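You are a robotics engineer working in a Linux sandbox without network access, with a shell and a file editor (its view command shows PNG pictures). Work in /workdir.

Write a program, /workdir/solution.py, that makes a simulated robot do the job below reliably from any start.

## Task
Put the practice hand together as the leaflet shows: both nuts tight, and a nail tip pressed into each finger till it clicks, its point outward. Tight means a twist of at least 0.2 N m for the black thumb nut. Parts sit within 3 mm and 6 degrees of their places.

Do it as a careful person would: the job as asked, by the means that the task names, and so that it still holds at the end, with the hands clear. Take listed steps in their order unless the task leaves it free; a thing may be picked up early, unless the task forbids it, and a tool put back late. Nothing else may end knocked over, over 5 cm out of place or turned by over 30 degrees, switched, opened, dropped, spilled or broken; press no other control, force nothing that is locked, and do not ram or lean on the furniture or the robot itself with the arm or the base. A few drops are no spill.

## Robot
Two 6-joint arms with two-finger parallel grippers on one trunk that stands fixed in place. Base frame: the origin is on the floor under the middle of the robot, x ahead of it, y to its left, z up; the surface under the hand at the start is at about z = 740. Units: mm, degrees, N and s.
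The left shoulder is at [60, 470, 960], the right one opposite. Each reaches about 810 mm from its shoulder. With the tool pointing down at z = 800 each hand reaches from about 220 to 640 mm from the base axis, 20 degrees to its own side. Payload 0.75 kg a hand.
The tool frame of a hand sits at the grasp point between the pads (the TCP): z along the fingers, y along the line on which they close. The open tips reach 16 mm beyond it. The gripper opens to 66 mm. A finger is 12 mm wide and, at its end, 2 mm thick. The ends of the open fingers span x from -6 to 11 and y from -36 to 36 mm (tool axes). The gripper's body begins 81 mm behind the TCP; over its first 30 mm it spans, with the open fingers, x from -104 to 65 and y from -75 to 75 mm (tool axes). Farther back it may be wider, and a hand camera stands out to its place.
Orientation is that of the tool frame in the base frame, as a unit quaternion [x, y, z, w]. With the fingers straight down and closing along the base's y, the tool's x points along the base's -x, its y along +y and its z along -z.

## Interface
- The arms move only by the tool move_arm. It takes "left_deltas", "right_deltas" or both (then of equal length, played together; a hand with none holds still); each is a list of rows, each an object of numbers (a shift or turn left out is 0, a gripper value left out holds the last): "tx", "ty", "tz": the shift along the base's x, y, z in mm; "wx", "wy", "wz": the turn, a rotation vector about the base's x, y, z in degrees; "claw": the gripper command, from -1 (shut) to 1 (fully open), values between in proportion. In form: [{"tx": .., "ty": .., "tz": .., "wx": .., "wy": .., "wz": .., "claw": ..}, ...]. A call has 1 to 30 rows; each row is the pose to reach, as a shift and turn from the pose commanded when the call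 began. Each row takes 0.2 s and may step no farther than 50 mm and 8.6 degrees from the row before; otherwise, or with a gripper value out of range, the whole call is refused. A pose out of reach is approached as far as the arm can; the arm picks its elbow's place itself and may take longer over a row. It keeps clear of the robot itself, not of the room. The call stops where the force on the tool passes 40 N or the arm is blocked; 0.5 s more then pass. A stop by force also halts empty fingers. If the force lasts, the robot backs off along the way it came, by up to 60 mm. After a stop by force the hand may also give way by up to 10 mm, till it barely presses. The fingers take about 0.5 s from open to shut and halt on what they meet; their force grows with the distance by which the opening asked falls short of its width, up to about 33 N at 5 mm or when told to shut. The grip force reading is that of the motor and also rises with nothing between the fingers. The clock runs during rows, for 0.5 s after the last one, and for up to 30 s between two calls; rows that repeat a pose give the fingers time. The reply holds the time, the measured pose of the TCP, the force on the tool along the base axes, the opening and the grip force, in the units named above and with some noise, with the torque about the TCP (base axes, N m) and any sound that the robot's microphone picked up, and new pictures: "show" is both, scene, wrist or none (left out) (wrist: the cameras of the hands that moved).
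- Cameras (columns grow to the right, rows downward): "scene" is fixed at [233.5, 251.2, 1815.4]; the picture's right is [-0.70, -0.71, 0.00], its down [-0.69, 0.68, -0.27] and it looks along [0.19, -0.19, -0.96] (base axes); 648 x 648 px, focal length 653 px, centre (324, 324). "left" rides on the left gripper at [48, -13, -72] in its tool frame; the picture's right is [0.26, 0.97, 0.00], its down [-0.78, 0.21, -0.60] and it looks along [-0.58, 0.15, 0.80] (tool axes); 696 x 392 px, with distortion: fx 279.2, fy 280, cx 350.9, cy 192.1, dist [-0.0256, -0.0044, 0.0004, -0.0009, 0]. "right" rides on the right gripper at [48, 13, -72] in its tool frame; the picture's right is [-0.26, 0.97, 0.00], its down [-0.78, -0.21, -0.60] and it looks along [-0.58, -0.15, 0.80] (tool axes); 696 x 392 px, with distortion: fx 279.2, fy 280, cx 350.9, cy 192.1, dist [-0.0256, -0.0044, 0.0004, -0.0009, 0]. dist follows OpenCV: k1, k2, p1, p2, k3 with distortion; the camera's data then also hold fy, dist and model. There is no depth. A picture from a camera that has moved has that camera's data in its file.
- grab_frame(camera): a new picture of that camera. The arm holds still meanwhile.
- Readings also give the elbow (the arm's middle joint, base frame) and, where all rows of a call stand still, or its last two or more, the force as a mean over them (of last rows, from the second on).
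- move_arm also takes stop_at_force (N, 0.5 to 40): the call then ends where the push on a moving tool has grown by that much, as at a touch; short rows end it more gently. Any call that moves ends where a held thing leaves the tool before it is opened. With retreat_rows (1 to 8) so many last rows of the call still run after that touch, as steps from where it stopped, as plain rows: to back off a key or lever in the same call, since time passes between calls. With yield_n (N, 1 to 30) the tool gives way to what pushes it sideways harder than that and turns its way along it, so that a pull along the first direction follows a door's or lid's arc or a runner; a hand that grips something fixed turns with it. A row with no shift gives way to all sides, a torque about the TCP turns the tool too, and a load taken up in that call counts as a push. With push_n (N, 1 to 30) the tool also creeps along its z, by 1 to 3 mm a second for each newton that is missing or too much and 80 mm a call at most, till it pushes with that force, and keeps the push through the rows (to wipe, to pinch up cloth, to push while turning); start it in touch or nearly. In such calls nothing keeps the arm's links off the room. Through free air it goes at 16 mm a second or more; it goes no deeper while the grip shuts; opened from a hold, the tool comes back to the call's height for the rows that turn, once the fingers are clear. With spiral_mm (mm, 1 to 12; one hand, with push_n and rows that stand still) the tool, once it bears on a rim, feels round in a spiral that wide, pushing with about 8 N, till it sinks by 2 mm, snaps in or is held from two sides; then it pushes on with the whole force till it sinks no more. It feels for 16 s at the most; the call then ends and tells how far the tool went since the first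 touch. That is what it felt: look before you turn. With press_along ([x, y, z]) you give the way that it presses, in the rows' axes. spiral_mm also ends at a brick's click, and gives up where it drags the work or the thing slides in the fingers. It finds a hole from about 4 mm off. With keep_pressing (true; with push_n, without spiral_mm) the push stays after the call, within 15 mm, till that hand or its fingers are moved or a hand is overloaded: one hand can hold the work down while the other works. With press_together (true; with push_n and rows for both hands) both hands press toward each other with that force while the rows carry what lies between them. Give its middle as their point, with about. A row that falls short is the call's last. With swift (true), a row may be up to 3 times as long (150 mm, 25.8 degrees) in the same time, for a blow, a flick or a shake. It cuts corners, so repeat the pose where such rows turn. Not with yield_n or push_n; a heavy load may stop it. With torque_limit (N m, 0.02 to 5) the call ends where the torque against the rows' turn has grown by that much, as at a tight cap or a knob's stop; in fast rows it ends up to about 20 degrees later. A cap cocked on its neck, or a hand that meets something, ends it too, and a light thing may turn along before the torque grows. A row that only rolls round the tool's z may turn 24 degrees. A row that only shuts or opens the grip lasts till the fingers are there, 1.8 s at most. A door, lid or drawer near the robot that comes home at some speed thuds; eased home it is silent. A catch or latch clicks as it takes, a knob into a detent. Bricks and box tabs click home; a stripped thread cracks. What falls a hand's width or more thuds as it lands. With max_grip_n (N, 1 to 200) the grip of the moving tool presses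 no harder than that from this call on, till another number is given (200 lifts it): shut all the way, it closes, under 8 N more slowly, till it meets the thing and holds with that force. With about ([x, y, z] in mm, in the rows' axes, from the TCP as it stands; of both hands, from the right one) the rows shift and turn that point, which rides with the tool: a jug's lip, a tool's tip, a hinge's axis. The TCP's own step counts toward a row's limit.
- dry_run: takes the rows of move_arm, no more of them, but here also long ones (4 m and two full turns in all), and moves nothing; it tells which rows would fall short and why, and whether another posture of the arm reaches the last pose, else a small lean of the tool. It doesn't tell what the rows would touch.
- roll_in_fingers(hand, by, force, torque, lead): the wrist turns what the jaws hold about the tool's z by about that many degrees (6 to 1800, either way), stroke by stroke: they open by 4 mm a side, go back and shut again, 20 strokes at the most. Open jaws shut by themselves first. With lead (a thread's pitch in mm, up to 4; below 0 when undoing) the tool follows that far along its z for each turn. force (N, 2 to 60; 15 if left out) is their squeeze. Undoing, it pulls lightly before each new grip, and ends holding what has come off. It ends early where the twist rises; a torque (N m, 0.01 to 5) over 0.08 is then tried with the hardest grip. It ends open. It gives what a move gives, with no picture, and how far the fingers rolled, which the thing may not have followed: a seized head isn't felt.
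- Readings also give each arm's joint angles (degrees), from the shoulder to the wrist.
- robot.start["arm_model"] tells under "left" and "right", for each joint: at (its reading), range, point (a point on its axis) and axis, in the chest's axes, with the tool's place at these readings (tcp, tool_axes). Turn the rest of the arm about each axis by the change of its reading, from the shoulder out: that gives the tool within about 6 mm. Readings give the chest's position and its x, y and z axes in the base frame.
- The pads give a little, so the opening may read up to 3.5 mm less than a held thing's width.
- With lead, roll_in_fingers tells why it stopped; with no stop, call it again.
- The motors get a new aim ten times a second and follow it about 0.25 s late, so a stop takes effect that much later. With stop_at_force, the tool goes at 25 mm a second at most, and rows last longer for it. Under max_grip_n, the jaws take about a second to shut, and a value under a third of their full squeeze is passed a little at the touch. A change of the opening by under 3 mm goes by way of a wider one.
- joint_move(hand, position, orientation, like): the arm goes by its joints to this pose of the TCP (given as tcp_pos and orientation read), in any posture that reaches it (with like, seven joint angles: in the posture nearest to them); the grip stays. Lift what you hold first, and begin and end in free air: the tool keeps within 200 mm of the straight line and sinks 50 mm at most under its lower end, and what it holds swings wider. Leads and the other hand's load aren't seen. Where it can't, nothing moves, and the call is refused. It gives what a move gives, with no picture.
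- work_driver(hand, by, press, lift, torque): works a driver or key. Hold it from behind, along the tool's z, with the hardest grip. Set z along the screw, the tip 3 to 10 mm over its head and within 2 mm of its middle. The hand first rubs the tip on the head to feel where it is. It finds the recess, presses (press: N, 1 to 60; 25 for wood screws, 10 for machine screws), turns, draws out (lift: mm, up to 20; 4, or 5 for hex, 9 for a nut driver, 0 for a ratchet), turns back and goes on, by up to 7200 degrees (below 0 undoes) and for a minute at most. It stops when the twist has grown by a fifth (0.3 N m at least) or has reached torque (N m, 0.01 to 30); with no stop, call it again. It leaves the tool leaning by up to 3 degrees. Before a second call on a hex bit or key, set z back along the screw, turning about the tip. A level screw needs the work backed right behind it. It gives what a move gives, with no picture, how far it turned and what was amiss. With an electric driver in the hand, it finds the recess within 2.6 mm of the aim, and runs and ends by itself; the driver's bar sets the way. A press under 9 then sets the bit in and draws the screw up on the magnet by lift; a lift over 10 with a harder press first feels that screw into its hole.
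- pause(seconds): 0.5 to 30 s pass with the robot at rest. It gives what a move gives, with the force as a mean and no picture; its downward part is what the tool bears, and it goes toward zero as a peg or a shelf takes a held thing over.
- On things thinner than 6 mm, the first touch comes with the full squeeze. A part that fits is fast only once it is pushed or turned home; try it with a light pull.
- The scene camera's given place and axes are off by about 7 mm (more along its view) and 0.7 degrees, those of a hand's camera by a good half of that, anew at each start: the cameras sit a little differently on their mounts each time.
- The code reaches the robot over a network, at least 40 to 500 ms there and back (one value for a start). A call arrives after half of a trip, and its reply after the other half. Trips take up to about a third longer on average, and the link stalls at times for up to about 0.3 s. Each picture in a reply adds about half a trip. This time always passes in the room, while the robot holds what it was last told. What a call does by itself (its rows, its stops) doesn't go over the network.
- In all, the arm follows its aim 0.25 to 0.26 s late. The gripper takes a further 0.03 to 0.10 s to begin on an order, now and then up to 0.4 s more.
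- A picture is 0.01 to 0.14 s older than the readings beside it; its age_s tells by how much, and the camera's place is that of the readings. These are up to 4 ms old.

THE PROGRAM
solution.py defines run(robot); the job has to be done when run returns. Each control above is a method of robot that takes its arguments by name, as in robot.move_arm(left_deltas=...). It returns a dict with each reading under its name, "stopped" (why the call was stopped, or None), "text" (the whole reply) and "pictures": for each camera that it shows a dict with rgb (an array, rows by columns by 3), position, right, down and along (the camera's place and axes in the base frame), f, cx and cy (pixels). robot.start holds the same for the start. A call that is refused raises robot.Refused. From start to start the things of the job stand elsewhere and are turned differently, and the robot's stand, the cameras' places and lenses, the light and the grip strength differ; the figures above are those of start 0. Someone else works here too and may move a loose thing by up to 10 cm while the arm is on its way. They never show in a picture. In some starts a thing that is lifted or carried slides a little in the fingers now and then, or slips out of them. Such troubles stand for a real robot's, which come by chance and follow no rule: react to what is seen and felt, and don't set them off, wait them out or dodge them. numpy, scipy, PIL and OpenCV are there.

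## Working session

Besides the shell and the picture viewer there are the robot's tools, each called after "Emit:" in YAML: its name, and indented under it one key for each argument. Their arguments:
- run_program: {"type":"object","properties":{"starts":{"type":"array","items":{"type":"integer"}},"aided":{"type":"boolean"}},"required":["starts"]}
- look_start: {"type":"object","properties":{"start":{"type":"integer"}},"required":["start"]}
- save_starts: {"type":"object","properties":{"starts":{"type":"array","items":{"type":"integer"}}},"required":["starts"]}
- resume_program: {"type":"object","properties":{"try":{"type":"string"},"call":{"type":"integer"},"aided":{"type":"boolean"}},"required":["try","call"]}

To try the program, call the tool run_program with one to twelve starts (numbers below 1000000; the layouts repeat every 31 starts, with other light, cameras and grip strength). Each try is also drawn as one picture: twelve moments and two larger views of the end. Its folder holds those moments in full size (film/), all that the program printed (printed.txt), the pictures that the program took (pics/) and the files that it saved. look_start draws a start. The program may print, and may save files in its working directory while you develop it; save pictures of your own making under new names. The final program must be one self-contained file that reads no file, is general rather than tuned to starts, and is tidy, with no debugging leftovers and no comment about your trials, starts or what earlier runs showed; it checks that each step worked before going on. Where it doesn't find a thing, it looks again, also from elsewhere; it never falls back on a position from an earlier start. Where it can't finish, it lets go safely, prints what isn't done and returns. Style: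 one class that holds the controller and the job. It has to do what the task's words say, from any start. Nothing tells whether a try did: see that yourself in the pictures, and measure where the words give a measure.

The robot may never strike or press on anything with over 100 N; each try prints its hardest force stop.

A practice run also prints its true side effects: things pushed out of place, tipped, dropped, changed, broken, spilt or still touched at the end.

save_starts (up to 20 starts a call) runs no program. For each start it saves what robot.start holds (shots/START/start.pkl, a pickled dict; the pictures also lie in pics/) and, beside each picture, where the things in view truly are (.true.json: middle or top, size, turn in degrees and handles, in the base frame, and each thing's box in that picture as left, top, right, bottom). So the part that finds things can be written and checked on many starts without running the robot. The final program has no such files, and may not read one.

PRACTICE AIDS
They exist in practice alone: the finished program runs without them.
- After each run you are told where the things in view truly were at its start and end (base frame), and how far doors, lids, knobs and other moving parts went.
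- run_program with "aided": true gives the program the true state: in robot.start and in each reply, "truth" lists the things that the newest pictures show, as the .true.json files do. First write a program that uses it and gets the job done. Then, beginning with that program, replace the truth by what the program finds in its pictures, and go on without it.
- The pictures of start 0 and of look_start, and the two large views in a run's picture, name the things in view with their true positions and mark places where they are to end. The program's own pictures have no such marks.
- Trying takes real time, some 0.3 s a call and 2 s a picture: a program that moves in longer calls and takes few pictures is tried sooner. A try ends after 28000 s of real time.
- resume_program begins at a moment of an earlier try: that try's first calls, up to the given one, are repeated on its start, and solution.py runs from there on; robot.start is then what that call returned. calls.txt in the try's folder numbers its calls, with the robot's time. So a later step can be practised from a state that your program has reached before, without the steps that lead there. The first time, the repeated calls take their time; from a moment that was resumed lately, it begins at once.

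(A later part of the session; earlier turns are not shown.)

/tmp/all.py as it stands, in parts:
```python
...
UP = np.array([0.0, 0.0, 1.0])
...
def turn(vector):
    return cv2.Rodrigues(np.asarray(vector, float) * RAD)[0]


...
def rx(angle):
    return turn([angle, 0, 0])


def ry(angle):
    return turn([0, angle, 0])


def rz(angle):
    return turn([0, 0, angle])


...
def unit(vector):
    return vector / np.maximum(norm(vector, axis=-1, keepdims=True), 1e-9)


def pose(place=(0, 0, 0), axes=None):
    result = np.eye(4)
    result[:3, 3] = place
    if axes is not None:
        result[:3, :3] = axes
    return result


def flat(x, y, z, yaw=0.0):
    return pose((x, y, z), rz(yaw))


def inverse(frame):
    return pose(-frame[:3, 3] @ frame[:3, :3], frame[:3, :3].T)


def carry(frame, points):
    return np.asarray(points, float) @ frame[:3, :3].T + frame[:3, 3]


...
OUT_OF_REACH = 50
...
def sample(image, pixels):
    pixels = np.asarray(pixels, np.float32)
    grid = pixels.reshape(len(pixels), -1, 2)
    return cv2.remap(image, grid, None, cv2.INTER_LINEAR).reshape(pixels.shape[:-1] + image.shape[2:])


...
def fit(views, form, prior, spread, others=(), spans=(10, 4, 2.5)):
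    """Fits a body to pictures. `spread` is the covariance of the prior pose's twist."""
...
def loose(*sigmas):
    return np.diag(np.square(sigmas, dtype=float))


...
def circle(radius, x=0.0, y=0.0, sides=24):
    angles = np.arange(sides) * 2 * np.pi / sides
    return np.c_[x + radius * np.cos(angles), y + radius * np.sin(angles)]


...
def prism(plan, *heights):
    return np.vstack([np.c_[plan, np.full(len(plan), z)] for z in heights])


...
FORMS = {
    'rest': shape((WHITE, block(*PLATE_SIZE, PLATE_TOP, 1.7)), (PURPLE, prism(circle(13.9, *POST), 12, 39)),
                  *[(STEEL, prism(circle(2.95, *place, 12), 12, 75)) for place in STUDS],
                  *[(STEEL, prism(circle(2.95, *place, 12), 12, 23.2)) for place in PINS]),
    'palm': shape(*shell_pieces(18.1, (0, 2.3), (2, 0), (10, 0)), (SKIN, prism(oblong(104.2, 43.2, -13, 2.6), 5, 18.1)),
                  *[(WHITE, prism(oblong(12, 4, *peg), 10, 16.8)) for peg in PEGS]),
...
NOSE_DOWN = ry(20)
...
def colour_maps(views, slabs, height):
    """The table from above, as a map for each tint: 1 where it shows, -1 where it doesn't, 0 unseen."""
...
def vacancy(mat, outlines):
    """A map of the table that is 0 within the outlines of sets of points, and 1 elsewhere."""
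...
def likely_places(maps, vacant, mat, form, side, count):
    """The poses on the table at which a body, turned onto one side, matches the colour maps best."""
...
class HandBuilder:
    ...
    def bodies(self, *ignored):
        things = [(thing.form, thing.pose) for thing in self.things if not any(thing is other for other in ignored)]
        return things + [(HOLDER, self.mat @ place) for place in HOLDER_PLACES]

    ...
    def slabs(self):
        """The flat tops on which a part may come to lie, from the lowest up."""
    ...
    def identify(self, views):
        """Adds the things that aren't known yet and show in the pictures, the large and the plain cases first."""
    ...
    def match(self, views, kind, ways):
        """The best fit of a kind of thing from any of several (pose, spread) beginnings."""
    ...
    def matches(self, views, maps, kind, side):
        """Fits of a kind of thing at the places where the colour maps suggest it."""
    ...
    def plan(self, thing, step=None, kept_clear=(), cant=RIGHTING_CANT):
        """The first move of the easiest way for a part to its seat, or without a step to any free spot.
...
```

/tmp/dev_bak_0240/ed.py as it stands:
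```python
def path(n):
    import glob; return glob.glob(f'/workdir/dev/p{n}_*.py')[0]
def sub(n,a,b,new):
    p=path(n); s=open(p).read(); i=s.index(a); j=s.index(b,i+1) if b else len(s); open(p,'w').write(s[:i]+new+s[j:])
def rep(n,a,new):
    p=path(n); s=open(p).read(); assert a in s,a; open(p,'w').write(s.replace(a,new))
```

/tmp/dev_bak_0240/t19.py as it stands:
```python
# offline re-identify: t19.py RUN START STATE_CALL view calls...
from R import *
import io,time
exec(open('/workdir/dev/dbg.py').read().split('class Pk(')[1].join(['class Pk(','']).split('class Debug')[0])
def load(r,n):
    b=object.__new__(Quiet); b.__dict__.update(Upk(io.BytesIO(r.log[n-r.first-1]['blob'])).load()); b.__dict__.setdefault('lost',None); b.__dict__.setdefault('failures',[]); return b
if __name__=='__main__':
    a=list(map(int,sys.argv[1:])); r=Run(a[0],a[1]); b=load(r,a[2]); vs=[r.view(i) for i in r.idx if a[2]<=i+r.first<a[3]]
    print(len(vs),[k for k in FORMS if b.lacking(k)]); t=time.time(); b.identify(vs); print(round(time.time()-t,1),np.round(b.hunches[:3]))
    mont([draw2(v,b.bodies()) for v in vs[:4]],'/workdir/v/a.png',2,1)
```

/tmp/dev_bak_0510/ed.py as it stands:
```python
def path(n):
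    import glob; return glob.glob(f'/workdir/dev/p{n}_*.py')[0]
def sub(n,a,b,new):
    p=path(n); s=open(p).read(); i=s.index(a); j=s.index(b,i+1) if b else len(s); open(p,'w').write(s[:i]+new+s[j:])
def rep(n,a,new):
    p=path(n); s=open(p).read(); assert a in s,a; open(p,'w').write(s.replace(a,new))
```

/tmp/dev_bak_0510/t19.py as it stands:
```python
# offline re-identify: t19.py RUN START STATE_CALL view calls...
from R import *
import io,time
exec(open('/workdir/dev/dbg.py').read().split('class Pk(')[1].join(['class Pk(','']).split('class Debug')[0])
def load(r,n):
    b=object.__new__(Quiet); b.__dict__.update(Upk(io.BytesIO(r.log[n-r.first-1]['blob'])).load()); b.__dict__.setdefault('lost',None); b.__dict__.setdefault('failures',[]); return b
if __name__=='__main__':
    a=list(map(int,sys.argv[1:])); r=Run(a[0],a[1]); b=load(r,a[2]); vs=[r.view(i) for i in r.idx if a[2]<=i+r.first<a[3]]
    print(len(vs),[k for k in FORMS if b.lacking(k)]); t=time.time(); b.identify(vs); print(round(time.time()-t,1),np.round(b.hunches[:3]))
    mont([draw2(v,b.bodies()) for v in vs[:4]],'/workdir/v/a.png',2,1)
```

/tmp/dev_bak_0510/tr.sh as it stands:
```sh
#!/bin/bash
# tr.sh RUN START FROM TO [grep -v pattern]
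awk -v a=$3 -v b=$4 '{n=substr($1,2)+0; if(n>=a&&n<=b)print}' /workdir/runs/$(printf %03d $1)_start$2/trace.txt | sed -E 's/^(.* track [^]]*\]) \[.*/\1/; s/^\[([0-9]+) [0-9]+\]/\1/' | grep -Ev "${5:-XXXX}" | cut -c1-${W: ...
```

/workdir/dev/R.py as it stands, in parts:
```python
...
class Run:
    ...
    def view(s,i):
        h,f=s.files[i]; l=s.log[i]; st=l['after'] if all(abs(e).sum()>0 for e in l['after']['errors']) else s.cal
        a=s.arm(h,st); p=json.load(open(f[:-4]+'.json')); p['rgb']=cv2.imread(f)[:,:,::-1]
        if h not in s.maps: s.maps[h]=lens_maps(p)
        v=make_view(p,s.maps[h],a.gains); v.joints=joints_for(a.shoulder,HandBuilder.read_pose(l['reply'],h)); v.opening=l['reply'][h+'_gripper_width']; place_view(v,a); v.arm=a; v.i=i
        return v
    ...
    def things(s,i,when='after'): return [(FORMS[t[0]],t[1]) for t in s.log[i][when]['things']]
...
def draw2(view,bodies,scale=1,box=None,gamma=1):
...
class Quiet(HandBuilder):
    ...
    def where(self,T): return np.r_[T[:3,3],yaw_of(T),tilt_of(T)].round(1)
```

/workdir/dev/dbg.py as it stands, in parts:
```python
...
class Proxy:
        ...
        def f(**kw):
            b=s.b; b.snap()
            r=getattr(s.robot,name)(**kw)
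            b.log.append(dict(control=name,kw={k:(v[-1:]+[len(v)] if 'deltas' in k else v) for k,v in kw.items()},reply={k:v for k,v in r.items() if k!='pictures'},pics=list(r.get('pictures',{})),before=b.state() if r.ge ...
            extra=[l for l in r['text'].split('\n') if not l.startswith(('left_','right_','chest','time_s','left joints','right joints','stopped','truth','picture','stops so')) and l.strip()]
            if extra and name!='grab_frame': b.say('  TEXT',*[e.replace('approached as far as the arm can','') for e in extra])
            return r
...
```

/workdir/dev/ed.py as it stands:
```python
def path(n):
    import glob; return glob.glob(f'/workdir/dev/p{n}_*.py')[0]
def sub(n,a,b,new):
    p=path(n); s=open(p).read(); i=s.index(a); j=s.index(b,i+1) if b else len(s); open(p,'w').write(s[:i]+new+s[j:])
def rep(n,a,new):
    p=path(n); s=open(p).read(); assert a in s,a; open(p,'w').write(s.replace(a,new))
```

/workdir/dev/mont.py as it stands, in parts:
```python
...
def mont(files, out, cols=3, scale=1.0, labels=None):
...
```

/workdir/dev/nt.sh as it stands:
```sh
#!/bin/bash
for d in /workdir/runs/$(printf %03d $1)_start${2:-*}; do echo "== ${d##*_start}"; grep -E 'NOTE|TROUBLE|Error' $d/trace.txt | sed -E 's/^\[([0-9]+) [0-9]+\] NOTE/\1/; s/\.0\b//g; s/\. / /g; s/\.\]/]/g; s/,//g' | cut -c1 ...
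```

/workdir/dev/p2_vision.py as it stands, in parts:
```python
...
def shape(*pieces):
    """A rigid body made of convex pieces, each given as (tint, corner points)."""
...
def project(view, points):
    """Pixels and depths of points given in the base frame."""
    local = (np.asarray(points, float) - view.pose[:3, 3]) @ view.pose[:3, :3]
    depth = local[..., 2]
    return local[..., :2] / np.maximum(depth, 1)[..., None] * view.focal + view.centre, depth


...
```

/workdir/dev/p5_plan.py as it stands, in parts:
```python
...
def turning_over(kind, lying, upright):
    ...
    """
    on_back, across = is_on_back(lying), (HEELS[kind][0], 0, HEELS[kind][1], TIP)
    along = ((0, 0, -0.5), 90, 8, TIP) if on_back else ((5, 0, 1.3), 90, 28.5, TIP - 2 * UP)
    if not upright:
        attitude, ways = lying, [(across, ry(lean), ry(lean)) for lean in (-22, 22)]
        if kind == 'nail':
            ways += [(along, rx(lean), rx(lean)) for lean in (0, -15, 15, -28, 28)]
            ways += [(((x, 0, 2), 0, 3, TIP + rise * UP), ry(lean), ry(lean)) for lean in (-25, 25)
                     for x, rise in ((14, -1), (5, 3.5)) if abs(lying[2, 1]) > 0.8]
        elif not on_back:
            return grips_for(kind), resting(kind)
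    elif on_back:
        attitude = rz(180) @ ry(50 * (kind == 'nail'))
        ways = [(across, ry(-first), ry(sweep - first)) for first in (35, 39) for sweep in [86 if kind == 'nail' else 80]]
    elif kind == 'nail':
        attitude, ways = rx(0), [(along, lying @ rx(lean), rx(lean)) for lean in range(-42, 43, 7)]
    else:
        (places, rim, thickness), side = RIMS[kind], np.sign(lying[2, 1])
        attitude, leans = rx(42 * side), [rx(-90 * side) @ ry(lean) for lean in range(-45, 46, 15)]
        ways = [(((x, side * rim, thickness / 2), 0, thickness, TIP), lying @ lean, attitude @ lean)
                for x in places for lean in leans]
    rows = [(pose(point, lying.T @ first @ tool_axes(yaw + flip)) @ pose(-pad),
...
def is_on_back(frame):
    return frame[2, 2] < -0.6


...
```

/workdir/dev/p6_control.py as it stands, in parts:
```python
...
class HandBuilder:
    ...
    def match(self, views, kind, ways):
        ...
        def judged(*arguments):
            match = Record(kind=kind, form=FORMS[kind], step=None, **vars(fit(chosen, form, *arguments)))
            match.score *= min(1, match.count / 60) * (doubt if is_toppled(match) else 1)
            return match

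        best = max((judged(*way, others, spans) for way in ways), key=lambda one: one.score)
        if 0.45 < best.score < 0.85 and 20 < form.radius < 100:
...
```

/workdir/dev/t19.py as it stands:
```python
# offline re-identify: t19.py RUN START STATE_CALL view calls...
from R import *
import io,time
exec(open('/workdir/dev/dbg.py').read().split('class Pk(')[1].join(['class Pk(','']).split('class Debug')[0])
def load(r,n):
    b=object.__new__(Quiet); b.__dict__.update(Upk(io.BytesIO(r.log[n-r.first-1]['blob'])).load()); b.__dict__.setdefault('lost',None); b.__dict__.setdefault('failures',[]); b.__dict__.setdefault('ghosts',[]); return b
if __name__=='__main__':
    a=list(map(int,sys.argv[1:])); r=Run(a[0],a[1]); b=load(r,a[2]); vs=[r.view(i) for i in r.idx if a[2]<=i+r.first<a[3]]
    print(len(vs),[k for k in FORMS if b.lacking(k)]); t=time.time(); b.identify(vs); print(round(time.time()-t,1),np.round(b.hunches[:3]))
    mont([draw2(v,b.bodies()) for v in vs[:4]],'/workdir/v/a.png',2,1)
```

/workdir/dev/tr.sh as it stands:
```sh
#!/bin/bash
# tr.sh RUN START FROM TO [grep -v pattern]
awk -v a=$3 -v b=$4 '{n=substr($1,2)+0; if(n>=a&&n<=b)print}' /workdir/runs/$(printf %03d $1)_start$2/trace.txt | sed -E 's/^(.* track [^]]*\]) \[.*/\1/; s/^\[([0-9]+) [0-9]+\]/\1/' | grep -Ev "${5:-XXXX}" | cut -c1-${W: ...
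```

```bash
cd /workdir/dev; for s in 219 220 221 224; do echo == $s; grep NOTE ../runs/036_start$s/trace.txt | sed -E 's/^\[([0-9]+) [0-9]+\] NOTE/\1/; s/\.0//g; s/\. / /g; s/\.\]/]/g; s/T \(\[4[01].*757\], 0\)//' | cut -c1-100; done
```

```text
== 219
72 drop0 nail 0.88 [435 -191 753] 179 T ([434, -188, 751], 170)
95 after nail 0.84 [537 -180 753] 180 T ([536, -176, 751], 173)
110 vault 45 [-0.2 0.1 -2.7] 13.3 [-10.6 -2.2 4.3] [0, 0, 51]
120 after nail 0.93 [533 -210 750] 21 T ([533, -206, 750], 20)
138 drop0 bolster 0.84 [404 336 760] 0 T ([402, 340, 760], 0)
157 drop0 dome 0.97 [470 475 747] 0 T ([467, 479, 747], 0)
174 drop0 bolster 0.86 [458 311 760] 0 T ([456, 314, 760], 0)
192 drop0 nut 0.83 [361 -136 753] 0 T ([360, -133, 752], 0)
210 drop0 nail 0.77 [516 -170 753] 178 T ([515, -166, 751], 173)
233 after nail 0.88 [354 -214 753] 177 T ([353, -211, 751], 173)
246 vault 48 [-1.1 0.4 -3.9] 13.3 [1.4 0.3 3.3] [0, 0, 50]
256 after nail 0.89 [557 -209 750] 22 T ([556, -206, 750], 20)
265 nodrop riser
282 fail the palm slipped out of the jaws
291 after palm 0.86 [534 174 756] 0 T ([532, 177, 755], 0)
310 drop0 palm 0.83 [395 202 768] 17 T ([392, 205, 767], 16)
330 drop0 nail 0.76 [369 -284 753] 178 
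352 after nail 0.91 [352 -259 753] 177 
366 vault 48 [0 1.3 2.6] 9.9 [-0.9 -3.2 8.1] [0, 0, 20]
376 after nail 0.93 [350 -256 750] 44 
399 after nail 0.97 [350 -264 750] 21 
== 220
74 drop0 nail 0.88 [471 -134 753] 176 T ([475, -137, 751], 173)
91 vault 51 [-1.5 1 -5] 13.3 [-1.2 -0.1 4] [0, 0, 0, 42]
101 after nail 0.92 [490 -237 750] 21 T ([494, -241, 750], 20)
122 drop0 bolster 0.82 [444 536 753] 0 T ([443, 532, 754], 0)
140 drop0 palm 0.84 [461 233 756] 0 T ([463, 230, 755], 0)
157 drop0 dome 0.96 [454 298 765] 15 T ([455, 295, 765], 15)
176 drop0 nut 0.84 [487 -110 753] 0 T ([490, -113, 752], 0)
195 drop0 bolster 0.86 [491 531 753] 0 T ([491, 528, 754], 0)
204 nodrop riser
233 drop0 nail 0.89 [506 -285 753] 178 T ([511, -289, 751], 173)
255 after nail 0.92 [487 -283 753] 176 T ([491, -286, 751], 173)
269 vault 48 [-0 0.7 -1.5] 13.6 [-6.5 -0.5 4.2] [0, 0, 0, 54]
279 after nail 0.94 [490 -214 750] 22 T ([494, -218, 750], 20)
297 drop0 nail 0.89 [479 -212 753] 177 T ([483, -215, 751], 173)
299 fail the nail is not where it was
307 after nail 0.94 [485 -304 753] 178 T ([489, -309, 751], 170)
320 vault 42 [-0.5 0.2 -1.2] 13.1 [-5.6 -1 3.7] [0, 0, 0, 56]
330 after nail 0.94 [490 -239 750] 22 T ([493, -243, 750], 20)
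350 drop0 bolster 0.69 [465 581 753] 2 T ([464, 578, 754], 0)
350 unreachable palm
367 drop0 dome 0.96 [463 413 753] 0 T ([463, 410, 753], 0)
439 drop0 nail 0.7 [493 -245 751] 18 T ([499, -247, 753], 90)
== 221
77 drop0 nail 0.8 [492 -233 753] 179 
99 after nail 0.83 [576 -245 753] 178 
110 fail the nail slipped out of the jaws
119 after nail 0.79 [574 -247 753] 176 
134 vault 48 [-1.1 0.4 -2.8] 13.5 [0.7 -1.1 2.8] [0, 0, 0]
144 after nail 0.91 [573 -244 750] 22 
164 drop0 bolster 0.8 [481 558 753] 0 T ([464, 556, 754], 0)
182 drop0 dome 0.98 [459 333 753] 0 T ([443, 331, 753], 0)
201 drop0 nail 0.91 [519 -187 753] 177 
222 after nail 0.84 [530 -191 753] 178 
237 vault 45 [-0.4 1 -2.2] 13.3 [0.5 1.4 3.9] [0, 0, 0]
247 after nail 0.87 [526 -190 750] 22 
265 drop0 bolster 0.8 [462 548 753] 0 T ([445, 546, 754], 0)
283 drop0 palm 0.84 [524 206 766] 9 T ([509, 204, 765], 9)
303 drop0 nut 0.83 [499 -259 753] 0 T ([486, -261, 752], 0)
322 drop0 riser 0.9 [453 473 749] 0 T ([436, 470, 749], 0)
342 drop0 nail 0.91 [503 -173 751] 45 
363 after nail 0.89 [507 -192 750] 21 
381 drop0 bolster 0.75 [458 547 753] 0 T ([440, 545, 754], 0)
399 drop0 palm 0.83 [561 170 761] 9 T ([546, 168, 761], 9)
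420 drop0 dome 0.97 [466 280 753] 0 T ([450, 277, 753], 0)
== 224
74 drop0 nail 0.92 [488 -261 754] 173 
96 after nail 0.91 [508 -239 753] 174 
110 vault 48 [-0.1 -0.8 1.1] 13.6 [-6.9 0.3 6] [0, 0, 0]
120 after nail 0.94 [486 -265 750] 21 
138 drop0 bolster 0.86 [467 476 753] 0 T ([465, 480, 754], 0)
146 nodrop riser
173 drop0 palm 0.84 [513 229 756] 0 T ([513, 233, 755], 0)
192 drop0 nail 0.95 [492 -251 751] 45 
214 after nail 0.97 [480 -263 751] 21 
233 drop0 bolster 0.83 [483 493 764] 90 T ([481, 496, 764], 90)
249 after bolster 0.83 [564 532 753] 1 T ([561, 536, 754], 0)
268 drop0 dome 0.94 [389 458 747] 0 T ([387, 461, 747], 0)
287 drop0 nut 0.91 [486 -157 754] 0 T ([487, -153, 752], 0)
304 drop0 nail 0.9 [436 -226 751] 46 
327 after nail 0.95 [486 -239 751] 21 
345 drop0 bolster 0.9 [482 366 760] 0 T ([481, 370, 760], 0)
364 drop0 nut 0.89 [460 -108 754] 0 T ([460, -105, 752], 0)
384 drop0 palm 0.83 [456 185 755] 0 T ([455, 189, 755], 0)
392 fail the nail is not properly in the jaws
400 after nail 0.95 [487 -243 751] 44 
418 drop0 nail 0.93 [503 -201 751] 44 
442 after nail 0.9 [482 -229 751] 21 
```

```bash
cd /workdir/dev; cat sh.py | head -30; grep -n "def lookalikes" -A22 p4_find.py; grep -n "def lying_poses" -A32 p4_find.py; ls ../runs/036_start220/pics | tail -70 | grep png | tr '\n' ' ' | cut -c1-600
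```

```text
# sh.py RUN START:CALL,CALL ... [box=x0,y0,x1,y1] [scale=2] [cols=3] [plain=1]
from R import *
o=dict(a.split('=') for a in sys.argv[2:] if '=' in a); ims=[]; lab=[]
box=tuple(map(int,o['box'].split(','))) if 'box' in o else None
for a in sys.argv[2:]:
    if '=' in a: continue
    st,ns=a.split(':'); r=Run(sys.argv[1],st)
    for n in map(int,ns.split(',')):
        v=r.at(n); ims.append(draw2(v,[] if 'plain' in o else r.things(v.i,o.get('when','after')),float(o.get('scale',1)),box,float(o.get('gamma',1)))); lab.append(f'{st}:{n}')
mont(ims,'/workdir/v/a.png',int(o.get('cols',2)),1,lab)
220:def lookalikes(kind, side):
221-    """Turns after which a part on this side looks much the same from above, each with how far it then seems raised."""
222-    if kind == 'nail':
223-        return [(end @ pose(axes=axes), rise) for end in (pose(), flat(9, 0, 0, 180))
224-                for axes, rise in ((NOSE_DOWN, 0), (rx(45), 0), (rx(-45), 0), (ry(-4) @ rx(180), 1.6))]
225-    middle = FORMS[kind].middle
226-    angles = (0, 180) if kind == 'nut' else (0, 45, 90, 135) if kind == 'riser' and side[2, 2] < 0.9 else (0,)
227-    return [(pose(middle, rx(angle)) @ pose(-middle), 0) for angle in angles]
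228-
229-
230-def settled(form, slabs, frame):
231-    """The pose near a given one in which a body lies as low as the ground lets it."""
232-    points = carry(frame, form.samples)
233-    centre = (points.mean(axis=0) + carry(frame, form.middle)) / 2
234-    rise, *slope = linprog([1, 0, 0], -np.c_[np.ones(len(points)), (points - centre)[:, :2]],
235-                           points[:, 2] - ground_under(slabs, points), bounds=[(None, None)] + [(-0.5, 0.5)] * 2).x
236-    return pose(centre + rise * UP, turn(np.cross([*slope, 0], UP) / RAD)) @ shifted(frame, -centre)
237-
238-
239-def lying_poses(form, slabs, frame):
240-    """The ways in which a body may lie here, flat or tipped over a slab's edge, each with its spread."""
241-    points = carry(frame, form.points)
242-    grounds = np.unique(ground_under(slabs, points))
239:def lying_poses(form, slabs, frame):
240-    """The ways in which a body may lie here, flat or tipped over a slab's edge, each with its spread."""
241-    points = carry(frame, form.points)
242-    grounds = np.unique(ground_under(slabs, points))
243-    sway = np.interp(tilt_of(frame), (0, 20, 160, 180), (0.3, 8, 8, 2))
244-    rocking = (0.15, 3, 3) if form is FORMS['nail'] else (0.5, sway, sway)
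245-    ways = [(shifted(frame, UP * (ground - points[:, 2].min())), loose(6, 6, *rocking, 6))
246-            for ground in grounds[[0, -1]]]
247-    if grounds[-1] > MAT_TOP + 2 * PLATE_TOP:
248-        return [(shifted(frame, UP * (ground - points[:, 2].min() - 2)), loose(6, 6, 4, 10, 10, 6))
249-                for ground in np.unique(grounds // 4 * 4 + 2)]
250-    if len(grounds) == 1:
251-        return ways[:1]
252-    top, size = next(slab for slab in slabs if slab[0][2, 3] == grounds[-1])
253-    middle, drop = carry(frame, form.middle), np.ptp(grounds)
254-    local = carry(inverse(top), middle)[:2]
255-    axis = np.argmax(abs(local) - size / 2)
256-    outward = top[:3, axis] * np.sign(local[axis])
257-    overhang = abs(local[axis]) - size[axis] / 2
258-    extent = ((points - middle) @ outward).max()
259-    ways = [way for way, possible in zip(ways, (overhang > extent - 6, overhang < 0.2 * extent + 4)) if possible]
260-    for lying in {max(extent + overhang + change, 1.5 * drop) for change in ((-6, 0) if extent < 25 else (0,))}:
261-        if lying > 0.6 * extent:
262-            axes = turn(np.cross(UP, outward) * np.arcsin(drop / lying) / RAD)
263-            tipped = pose(middle, axes) @ shifted(frame, -middle)
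264-            lowest = carry(tipped, form.points)[:, 2].min()
265-            ways.append((shifted(tipped, UP * (grounds[0] - lowest)), loose(6, 6, 1.2, 6, 6, 6)))
266-    return ways + [(settled(form, slabs, frame), loose(6, 6, 1.2, 6, 6, 6))]
267-
268-
269-def best_views(views, form, frame, count):
270-    """The pictures that show a body best."""
271-    def worth(view):
390_left.png 392_left.png 394_left.png 397_left.png 408_left.png 410_left.png 412_left.png 415_right.png 429_right.png 431_right.png 433_right.png 435_right.png 438_right.png 440_right.png 442_right.png 444_right.png 446_right.png 448_right.png 451_right.png 454_right.png 457_right.png 459_right.png 461_right.png 464_left.png 466_left.png 468_left.png 470_left.png 472_left.png 474_left.png 476_left.png 478_left.png 480_left.png 482_left.png 486_left.png 488_left.png 
```

```bash
cd /workdir/dev; grep -n "^def " p2_vision.py R.py V.py | cut -c1-140; cat > zoom.py <<'EOF'
# zoom.py RUN START:a-b:x,y,z ...  crops round a point in all views of calls a..b (max 4 each)
from R import *
ims=[];lab=[]
for a in sys.argv[2:]:
    st,ab,p=a.split(':'); r=Run(sys.argv[1],st); lo,hi=map(int,ab.split('-')); p=np.array(list(map(float,p.split(',')))); n=0
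    for i in r.idx:
        if lo<=i+r.first+1<=hi and n<4:
            v=r.view(i); uv=project(v,p[None])[0]; uv=np.ravel(uv)[:2]; H,W=v.rgb.shape[:2]
            if 30<uv[0]<W-30 and 30<uv[1]<H-30:
                x,y=map(int,uv); ims.append(draw2(v,[],4.5,(x-30,y-30,x+30,y+30),0.8)); lab.append(f'{st}:{i+1}'); n+=1
mont(ims,'/workdir/v/a.png',4,1,lab)
EOF
python3 zoom.py 36 220:376-390:493,-245,751 1000:183-196:507,-257,751 992:226-234:420,-485,752 992:358-366:455,-416,754
```

```text
p2_vision.py:8:def contrast_table():
p2_vision.py:23:def shape(*pieces):
p2_vision.py:48:def project(view, points):
p2_vision.py:55:def rays(view, pixels):
p2_vision.py:61:def sample(image, pixels):
p2_vision.py:67:def cast(view, pixels, bodies):
p2_vision.py:92:def outline(view, form, frame, others, count=260):
p2_vision.py:137:def peaks(response, steps, floor):
p2_vision.py:147:def cross_sections(view, marks, span, sides):
p2_vision.py:156:def find_edges(view, marks, span):
p2_vision.py:168:def equations(view, marks, frame, about, width):
p2_vision.py:185:def fit(views, form, prior, spread, others=(), spans=(10, 4, 2.5)):
p2_vision.py:206:def loose(*sigmas):
p2_vision.py:210:def lens_maps(picture):
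p2_vision.py:220:def camera_pose(picture):
p2_vision.py:225:def white_balance(rgb):
p2_vision.py:238:def make_view(picture, maps, gains):
R.py:38:def draw2(view,bodies,scale=1,box=None,gamma=1):
V.py:5:def img(view): return np.ascontiguousarray(np.clip(view.rgb,0,255).astype(np.uint8)[:,:,::-1])
V.py:6:def draw(view,items,scale=1,box=None,gamma=1):
V.py:24:def overhead(view,frame,x0,x1,y0,y1,z,res):
```

View /workdir/v/a.png

```text
read_image /workdir/v/a.png failed: ret.returncode=1, ret.stderr=b'convert: the picture is 9848x4696 pixels; each side may be at most 4096\n'
```

```bash
cd /workdir/dev; sed -n 38,50p R.py; sed -n 48,54p p2_vision.py; sed -n 210,219p p2_vision.py; sed -n 238,250p p2_vision.py; cat mont.py | head -20
```

```text
def draw2(view,bodies,scale=1,box=None,gamma=1):
    im=draw(view,[],scale,box,gamma); o=np.zeros(2) if box is None else np.array(box[:2])
    for k,b in enumerate(bodies):
        m=outline(view,b[0],b[1],bodies[:k]+bodies[k+1:],400)
        if m is None: continue
        for p in ((m.pixels-o+0.5)*scale-0.5)[::2 if scale<2 else 1]:
            x,y=np.round(p).astype(int)
            if 0<=x<im.shape[1] and 0<=y<im.shape[0]: im[y:y+1+(scale>2),x:x+1+(scale>2)]=(0,255,0)
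    return im
class Quiet(HandBuilder):
    def say(self,*a): print(' '.join(' '.join(str(x).split()) for x in a))
    def where(self,T): return np.r_[T[:3,3],yaw_of(T),tilt_of(T)].round(1)
def project(view, points):
    """Pixels and depths of points given in the base frame."""
    local = (np.asarray(points, float) - view.pose[:3, 3]) @ view.pose[:3, :3]
    depth = local[..., 2]
    return local[..., :2] / np.maximum(depth, 1)[..., None] * view.focal + view.centre, depth


def lens_maps(picture):
    """Where each pixel of the undistorted picture lies in the raw one."""
    height, width = picture['rgb'].shape[:2]
    focal, cx, cy = picture['f'], picture['cx'], picture['cy']
    raw = np.array([[focal, 0, cx], [0, picture.get('fy', focal), cy], [0, 0, 1]])
    ideal = np.array([[focal, 0, cx], [0, focal, cy], [0, 0, 1]])
    bend = np.array(picture.get('dist', np.zeros(5)), float)
    return cv2.initUndistortRectifyMap(raw, bend, None, ideal, (width, height), cv2.CV_32FC1)


def make_view(picture, maps, gains):
    raw = picture['rgb'].astype(np.float32)
    rgb = raw * (1 + (gains - 1) * np.minimum((255 - raw.min(axis=2, keepdims=True)) / 20, 1))
    red, green, blue = np.moveaxis(rgb, 2, 0)
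    clipped = raw[..., 0] > 250
    red[clipped] = np.maximum(red, green * (green / (blue + 1)) ** 1.4)[clipped]
    rgb = cv2.remap(rgb, *maps, cv2.INTER_CUBIC)
    clear = np.zeros(rgb.shape[:2], np.float32)
    clear[3:-3, 3:-3] = 1
    return Record(rgb=cv2.GaussianBlur(rgb, (0, 0), 0.6), clear=clear, pose=camera_pose(picture),
                  focal=float(picture['f']), centre=np.array([picture['cx'], picture['cy']]) - 0.5)


import sys, cv2, numpy as np
def mont(files, out, cols=3, scale=1.0, labels=None):
    ims=[cv2.imread(f) if isinstance(f,str) else f for f in files]
    ims=[cv2.resize(i,None,fx=scale,fy=scale,interpolation=cv2.INTER_AREA if scale<1 else cv2.INTER_CUBIC) for i in ims]
    h=max(i.shape[0] for i in ims); w=max(i.shape[1] for i in ims)
    rows=(len(ims)+cols-1)//cols
    M=np.zeros((rows*h,cols*w,3),np.uint8)
    for k,i in enumerate(ims):
        r,c=divmod(k,cols); M[r*h:r*h+i.shape[0],c*w:c*w+i.shape[1]]=i
        if labels: cv2.putText(M,str(labels[k]),(c*w+4,r*h+16),0,0.55,(0,255,255),1,cv2.LINE_AA)
    cv2.imwrite(out,M)
if __name__=='__main__':
    mont(sys.argv[4:],sys.argv[1],int(sys.argv[2]),float(sys.argv[3]),[f.split('/')[-1][:-4] for f in sys.argv[4:]])
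```

```bash
cd /workdir/dev; sed -n 6,14p V.py; sed -i 's/4.5,(x-30/5,(x-30/' zoom.py; sed -n 1,37p R.py | cut -c1-200
```

```text
def draw(view,items,scale=1,box=None,gamma=1):
    im=img(view)
    if gamma!=1: im=(255*(im/255)**gamma).astype(np.uint8)
    o=np.zeros(2)
    if box is not None:
        x0,y0,w,h=map(int,box); o=np.array([x0,y0]); im=cv2.warpAffine(im,np.float32([[1,0,-x0],[0,1,-y0]]),(w,h))
    im=cv2.resize(im,None,fx=scale,fy=scale,interpolation=cv2.INTER_CUBIC)
    for it in items:
        if isinstance(it,tuple):
from V import *
import json
class Run:
    def __init__(s,n,st=None):
        s.dir=rundir(n,st); d=pickle.load(open(s.dir+'/log.pkl','rb')); s.log=d['log']; s.start=d['start']; s.first=d.get('first',0)
        s.files={}
        for h in HANDS:
            fs=sorted([f for f in glob.glob(f'{s.dir}/pics/*_{h}.png') if not f.endswith(f'/000_{h}.png')],key=lambda f:int(f.split('/')[-1].split('_')[0]))
            idx=[i for i,l in enumerate(s.log) if h in l['pics']]
            for i,f in zip(idx,fs[len(fs)-len(idx):] if len(fs)>len(idx) else fs): s.files[i]=(h,f)
        s.maps={}
        s.idx=sorted(s.files)
        s.cal=next((l['after'] for l in s.log if l.get('after') and all(abs(e).sum()>0 for e in l['after']['errors'])),None)
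    def arm(s,h,st):
        k=HANDS.index(h)
        return Record(name=h,shoulder=np.add(s.start['chest position'],s.start['arm_model'][h]['point'][1]),errors=st['errors'][k].copy(),mount=st['mounts'][k],gains=st['gains'][k])
    def view(s,i):
        h,f=s.files[i]; l=s.log[i]; st=l['after'] if all(abs(e).sum()>0 for e in l['after']['errors']) else s.cal
        a=s.arm(h,st); p=json.load(open(f[:-4]+'.json')); p['rgb']=cv2.imread(f)[:,:,::-1]
        if h not in s.maps: s.maps[h]=lens_maps(p)
        v=make_view(p,s.maps[h],a.gains); v.joints=joints_for(a.shoulder,HandBuilder.read_pose(l['reply'],h)); v.opening=l['reply'][h+'_gripper_width']; place_view(v,a); v.arm=a; v.i=i
        return v
    def at(s,n):
        "view for trace tag [n ..]"
        return s.view(max(i for i in s.idx if i<n-s.first))
    def things(s,i,when='after'): return [(FORMS[t[0]],t[1]) for t in s.log[i][when]['things']]
    def show(s,ns,scale=1,box=None,cols=2,when='after',plain=False,gamma=1):
        ims=[]
        for n in ns:
            v=s.at(n); th=[] if plain else s.things(v.i,when)
            ims.append(draw2(v,th,scale,box,gamma))
        mont(ims,'/workdir/v/a.png',cols,1,list(ns))
    def builder(s,cls=None,n=None):
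        b=object.__new__(cls or Quiet); st=s.cal if n is None else s.log[s.at(n).i]['after']
        b.mat=st['mat']; b.things=[]; b.steps=leaflet_steps(); b.rest=None; b.lost=None; b.hunches=[]; b.ghosts=[]; b.dice=np.random.default_rng(0); b.mishaps=0; b.arms=[s.arm(h,st) for h in HANDS]
        for a in b.arms: a.held=None
        return b
```

```bash
cd /workdir/dev; sed -i 's/x+30,y+30/60,60/' zoom.py; python3 zoom.py 36 220:376-390:493,-245,751 1000:183-196:507,-257,751 992:226-234:420,-485,748 992:358-366:455,-416,750
```

```text
(no output)
```

View /workdir/v/a.png

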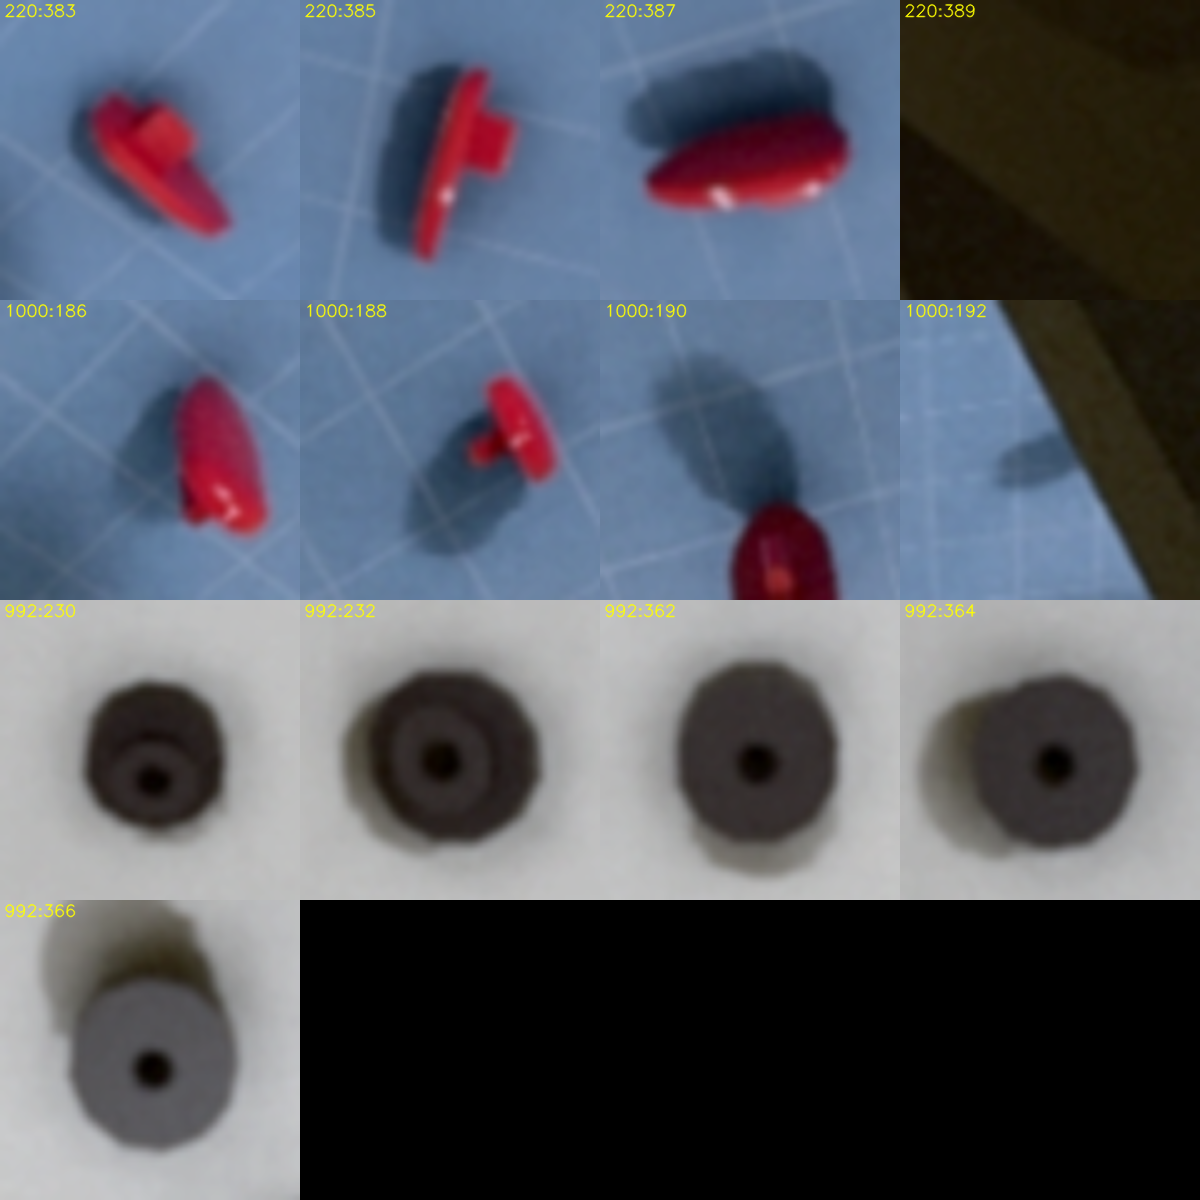

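```bash
cd /workdir/dev; python3 - <<'EOF'
from ed import *
rep(4,"""        return [(end @ pose(axes=axes), rise) for end in (pose(), flat(9, 0, 0, 180))
                for axes, rise in ((NOSE_DOWN, 0), (rx(45), 0), (rx(-45), 0), (ry(-4) @ rx(180), 1.6))]
""","""        ways = [(axes, 0) for axes in (NOSE_DOWN, ry(-55), *map(rx, (45, -45, 90, -90)))] + [(ry(-4) @ rx(180), 1.6)]
        return [(end @ pose(axes=axes), rise) for end in (pose(), flat(9, 0, 0, 180)) for axes, rise in ways]
""")
rep(5,"""                     for x, rise in ((14, -1), (5, 3.5)) if abs(lying[2, 1]) > 0.8]
        elif not on_back:
""","""                     for x, rise in ((14, -1), (5, 3.5)) if abs(lying[2, 1]) > 0.8]
            if abs(lying[2, 1]) > 0.8 or lying[2, 0] > 0.6:
                nudge = turn(30 * unit(np.cross(lying[:, 2], UP)))
                attitude, ways = nudge @ lying, [(way, first, nudge @ last) for way, first, last in ways]
        elif not on_back:
""")
EOF
cat > t59.py <<'EOF'
from t19 import *
def trial(run,st,state,a,c,plan=True):
    r=Run(run,st); b=load(r,state); vs=[r.view(i) for i in r.idx if a<=i+r.first+1<=c]
    t=time.time(); b.identify(vs); print(len(vs),round(time.time()-t,1))
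    if plan:
        m=b.plan(b.things[-1]); print(round(m.cost,1),m.cost<OUT_OF_REACH and (b.where(m.goal),m.width))
    return b,vs
trial(36,220,382,383,387); trial(36,1000,185,186,190); trial(36,997,323,324,328)
for st,a,c in ((992,229,234),(992,361,366),(219,187,192),(220,171,176),(224,282,287),(221,298,303),(1015,239,244),(997,396,401)):
    b,vs=trial(36,st,a,a,c,False); t=b.things.pop(); mid=pose(t.form.middle); o=[]
    for ang in (0,180):
        P=t.pose@mid@pose(axes=rx(ang))@inverse(mid); f=fit(vs,t.form,P,loose(3,3,1.5,1,1,1),b.bodies(),(7,3.5,2.5)); o+=[round(f.score,2),f.count,round(carry(f.pose,t.form.middle)[2],1)]
    for v in vs:
        o.append(round(np.median(sample(v.rgb,project(v,carry(t.pose,prism(circle(5.7),13)))[0]).sum(-1))/np.median(sample(v.rgb,project(v,carry(t.pose,prism(circle(9.3),13)))[0]).sum(-1)),2))
    print(*o)
EOF
python3 t59.py
```

```text
found nail 0.85 [ 489.8 -243.4 753.1 -5.9 90.7] 0.98
3 1.2
1.0 (array([ 490.4, -261.3,  752.1, -150. ,   60.7]), np.float64(28.5))
3 2.5
0.0 (array([ 312.7, -184.5,  746. ,   -3.2,    0. ]), np.float64(25.5))
2 1.9
0.3 (array([552.2, 290.7, 746. , 179.5,   0. ]), np.int64(58))
found nut 0.85 [ 419.7 -485.2 739.4 -5.4 0. ] 0.89
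3 0.4
0.81 226 744.2 0.85 194 747.8 1.14 1.38 1.2
found nut 0.83 [ 455.4 -415.8 741.1 -1.5 0.1] 0.92
3 0.4
0.85 246 748.4 0.85 212 751.8 0.99 1.0 1.01
found nut 0.82 [ 361.1 -136.2 746.1 0.6 0. ] 0.84
3 0.4
0.82 240 752.6 0.76 209 756.3 1.01 1.01 1.01
found nut 0.84 [ 487.1 -109.7 746.8 0. 0. ] 0.97
3 0.5
0.82 231 753.5 0.79 201 757.4 1.0 1.0 1.0
found nut 0.91 [ 486.2 -157.1 747.4 0.4 0. ] 0.99
3 0.5
0.88 241 754.4 0.85 211 758.1 1.0 0.97 1.01
found nut 0.85 [ 498.7 -259.1 746.5 -3.5 0. ] 0.8
3 0.5
0.84 239 753.2 0.8 206 757.0 1.0 1.0 1.01
found nut 0.87 [546.2 121.3 746.7 -0.4 0. ] 0.99
3 0.5
0.87 258 753.7 0.82 212 757.3 1.0 1.0 1.0
found nut 0.88 [ 469.5 -360.9 747.2 -1. 0. ] 0.88
3 0.5
0.88 236 754.2 0.84 208 758.0 1.0 1.0 1.0
```

```bash
cd /workdir/dev; python3 - <<'EOF'
from ed import *
rep(4,"""        ways = [(axes, 0) for axes in (NOSE_DOWN, ry(-55), *map(rx, (45, -45, 90, -90)))] + [(ry(-4) @ rx(180), 1.6)]
""","""        ways = [(axes, 0) for axes in (NOSE_DOWN, ry(-90), *map(rx, (45, -45, 90, -90)))] + [(ry(-4) @ rx(180), 1.6)]
""")
rep(4,'''def settled(form, slabs, frame):''','''def hub_shows(views, frame):
    """Whether a nut that lies flat has its hub up: the hub is then lighter than the disc round it."""
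    top = carry(frame, FORMS['nut'].middle) + FORMS['nut'].half * UP
    inner, outer = ([np.median(sample(view.rgb, project(view, top + prism(circle(radius), 0))[0])) + 1 for view in views]
                    for radius in (5.7, 9.3))
    return 2 * sum(np.divide(inner, outer) > 1.1) > len(views)


def settled(form, slabs, frame):''')
rep(6,"""            return match

        best = max((judged""","""            if kind == 'nut' and abs(match.pose[2, 2]) > 0.9 and hub_shows(chosen, match.pose) != is_on_back(match.pose):
                match.score *= 0.8
            return match

        best = max((judged""")
EOF
sed -i 's/^for st,a,c in .*/for st,a,c in ((992,229,234),(992,361,366)):/' t59.py; python3 t59.py; sed -n 150,218p p4_find.py
```

```text
found nail 0.85 [ 489.8 -243.4 753.1 -5.9 90.7] 0.98
3 0.9
1.0 (array([ 490.4, -261.3,  752.1, -150. ,   60.7]), np.float64(28.5))
3 1.9
0.0 (array([ 312.7, -184.5,  746. ,   -3.2,    0. ]), np.float64(25.5))
found nail 0.68 [ 472. -268.1 755.2 109.3 87.3] 0.5
2 0.8
2.0 (array([ 395.4, -457.9,  747.8,  133.7,   57.3]), np.float64(28.5))
found nut 0.78 [ 419.6 -485.5 753.7 -1.1 178. ] 0.89
3 0.4
0.86 195 747.9 0.81 221 744.3 0.9 0.8 1.09
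found nut 0.83 [ 455.4 -415.8 741.1 -1.5 0.1] 0.92
3 0.4
0.85 246 748.4 0.85 212 751.8 0.99 1.0 1.01
        sight = points - view.pose[:3, 3]
        floor = cells[..., 0] - sight @ mat[:3, 0] * height / sight[..., 2] < TABLE_FRONT
        seen = (sample(view.clear, pixels) > 0.99) & (depth > 30)
        weight = (seen * (-sight[..., 2] / norm(sight, axis=2)) ** 16 * (200 / sight[..., 2]) ** 4).astype(np.float32)
        rgb = sample(view.rgb, pixels)
        classes = colour_classes(rgb)
        classes[SKIN] *= ~floor
        light = rgb.max(axis=2) + 5
        neutral = 1 - classes[BLUE] - classes[PURPLE] - classes[RED]
        for tint, (brushes, limits) in DARK_PATCHES.items():
            around = np.min([cv2.morphologyEx(light, cv2.MORPH_CLOSE, np.uint8(brush)) for brush in brushes], axis=0)
            classes[tint] = np.interp(1 - light / around, limits, (0, 1)) * (1 if tint == HOLE else neutral)
        classes[SLATE] = classes[WHITE] * np.interp(light, (100, 130), (1, 0))
        classes[WHITE] *= 1 - classes[BLACK]
        for tint, share in classes.items():
            maps[tint] = maps.get(tint, 0) + weight * (2 * share - 1)
        total += weight
    return {tint: (votes / total).astype(np.float32) for tint, votes in maps.items()}


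def vacancy(mat, outlines):
    """A map of the table that is 0 within the outlines of sets of points, and 1 elsewhere."""
    vacant = np.ones(MAP_SHAPE, np.uint8)
    for points in outlines:
        corners = (carry(inverse(mat), points)[:, :2] - MAP_CORNER) / CELL
        cv2.fillConvexPoly(vacant, cv2.convexHull(corners.round().astype(np.int32)), 0)
    return vacant


def stencils(form, axes, cell):
    """Weights over a body seen from above, for each tint. They sum to one on a perfect match."""
    half = int((norm(form.points @ axes[:2].T, axis=1).max() + 9) / cell)
    canvas = np.zeros((2 * half + 1, 2 * half + 1), np.uint8)
    for tint, points in sorted(form.pieces, key=lambda piece: (piece[1] @ axes[2]).max()):
        corners = ((points @ axes[:2].T / cell + half) * 16).round().astype(np.int32)
        cv2.fillConvexPoly(canvas, cv2.convexHull(corners), int(tint), shift=4)
    masks = {tint: canvas == tint for tint in set(form.tints) - {STEEL}}
    weights = {tint: mask / np.sqrt(mask.sum()) for tint, mask in masks.items() if mask.any()}
    ring = (cv2.dilate(canvas, np.ones((7, 7), np.uint8)) > 0) & (canvas == 0)
    if form is FORMS['riser'] and axes[2, 2] > 0.9:
        weights[HOLE] *= 2.5
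    elif form is FORMS['riser'] and axes[2, 0] > 0.9:
        # One of a lying riser's two like sides stands for it on a white ground, where only the shade round it shows.
        halo = cv2.GaussianBlur(np.float32(ring), (0, 0), 2)
        weights = {STEEL: halo - halo.mean() / 2}
    else:
        weights[max(masks, key=lambda tint: masks[tint].sum())] -= ring / np.sqrt(ring.sum())
    total = sum(abs(weight).sum() for weight in weights.values())
    return {tint: (weight / total).astype(np.float32) for tint, weight in weights.items()}


def likely_places(maps, vacant, mat, form, side, count):
    """The poses on the table at which a body, turned onto one side, matches the colour maps best."""
    round_outline = any(form is FORMS[kind] for kind in ROUND) and abs(side[2, 2]) > 0.9
    coarse = 1 + int(form.radius / 65)
    maps = {tint: np.ascontiguousarray(cv2.blur(maps[tint], (coarse | 1,) * 2)[::coarse, ::coarse]) for tint in maps}
    best, heading = 0, 0
    for yaw in range(0, 360, 360 if round_outline else 6 if form.radius > 25 else 15):
        score = sum(cv2.filter2D(maps[tint], -1, weights, borderType=cv2.BORDER_CONSTANT)
                    for tint, weights in stencils(form, rz(yaw) @ side, CELL * coarse).items())
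        best, heading = np.maximum(best, score), np.where(score > best, yaw, heading)
    places, best = [], best * vacant[::coarse, ::coarse]
    while len(places) < count and best.max() > 0.24:
        row, column = np.unravel_index(best.argmax(), best.shape)
        spot = np.array([column, row]) * CELL * coarse + MAP_CORNER
        places.append(mat @ pose([*spot, 0], rz(heading[row, column]) @ side))
        cv2.circle(best, (int(column), int(row)), 13, 0, -1)
    return places
```

```bash
cd /workdir/dev; python3 - <<'EOF'
from ed import *
rep(4,"""        ways = [(axes, 0) for axes in (NOSE_DOWN, ry(-90), *map(rx, (45, -45, 90, -90)))] + [(ry(-4) @ rx(180), 1.6)]
        return [(end @ pose(axes=axes), rise) for end in (pose(), flat(9, 0, 0, 180)) for axes, rise in ways]
""","""        ways = [(axes, 0) for axes in (NOSE_DOWN, *map(rx, (45, -45, 90, -90)))] + [(ry(-4) @ rx(180), 1.6)]
        on_heel = [(pose((4.5, 0, 0), rz(yaw) @ ry(-90)), 0) for yaw in range(0, 360, 60)]
        return [(end @ pose(axes=axes), rise) for end in (pose(), flat(9, 0, 0, 180)) for axes, rise in ways] + on_heel
""")
EOF
cat > t60.py <<'EOF'
from t19 import *
run,st,state,a,c=map(int,sys.argv[1:6]); kind=sys.argv[6]
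r=Run(run,st); b=load(r,state); vs=[r.view(i) for i in r.idx if a<=i+r.first+1<=c]
maps=colour_maps(vs,b.slabs(),14)
for m in b.matches(vs,maps,kind,rx(0)): print(round(m.score,2),m.count,b.where(m.pose),round(m.agree,2))
print([b.where(p) for p in likely_places(maps,vacancy(b.mat,[]),b.mat,FORMS[kind],rx(0),6)])
EOF
python3 t60.py 36 1000 185 186 190 nail; python3 t60.py 36 1000 296 297 302 nail;python3 t60.py 36 1000 236 237 243 nail; bash tr.sh 36 997 305 384 | head -20
```

```text
0.48 145 [ 507.9 -248.1  755.2   36.5   91.5] 0.88
0.06 51 [ 377.4 -237.2  753.   -16.8   19.4] 0.08
0.0 15 [ 447.9 -202.5  751.3  161.8   45. ] 0.07
0.0 40 [ 606.9 -189.3  747.  -108.4   20. ] 0.01
[array([ 390.4, -238.3,  746. ,  176.8,    0. ]), array([ 393.1, -188.9,  746. ,  176.8,    0. ]), array([ 507.3, -243.3,  746. ,  -63.2,    0. ]), array([ 371. , -235.8,  746. ,  -18.2,    0. ]), array([ 447.9, -202.5,  746. ,  161.8,    0. ]), array([ 611.7, -202.5,  746. ,   71.8,    0. ])]
0.02 56 [ 374.2 -242.   753.    10.1   20.4] 0.04
0.0 37 [ 609.1 -212.2  747.  -107.4   19.7] 0.03
0.49 149 [ 508.5 -246.8  755.3  -32.8   88.1] 0.91
0.0 10 [ 378.4 -284.6  753.    41.8   90. ] 1.0
[array([ 390.4, -238.3,  746. ,  176.8,    0. ]), array([ 370.7, -240.3,  746. ,   11.8,    0. ]), array([ 607.5, -223.3,  746. ,   71.8,    0. ]), array([ 508.8, -243.4,  746. ,  -63.2,    0. ]), array([ 444.2, -215.8,  746. ,  161.8,    0. ]), array([ 385.1, -278.6,  746. , -138.2,    0. ])]
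0.01 33 [498.7 499.9 745.3  27.   45. ] 0.08
0.0 13 [436.7 517.7 746.   86.8 176. ] 0.2
0.0 11 [ 613.3  640.2  745.3 -108.2   45. ] 1.0
[array([ 506.5,  503.4,  746. , -153.2,    0. ]), array([437.2, 526.7, 746. , -93.2,   0. ]), array([ 613.3,  640.2,  746. , -108.2,    0. ])]
306 track nail 0.99 87 [0.44 -0.03 -0.38 -0.93 0.39 -0.22]
310 approach [4.1 0.4 -6.8] [-0.6 0.1 -1.6] [-0.2 0.1 -0.6] [-0.1 -0.2 0.1]
311 closed 12.8 8.5 [-1.8 -0.79 -0.58 -0.29 0.21 0.27]
315 track nail 0.42 68 [-0.2 0.43 0.54 0.72 -0.21 0.05]
318 NOTE vault 51 [2.4 -0.5 3.6] 10.4 [-5.7 3.6 8.5] [0, 89, 0]
382 NOTE after nail notfound ([406.0, -449.0, 754.0], 90)
```

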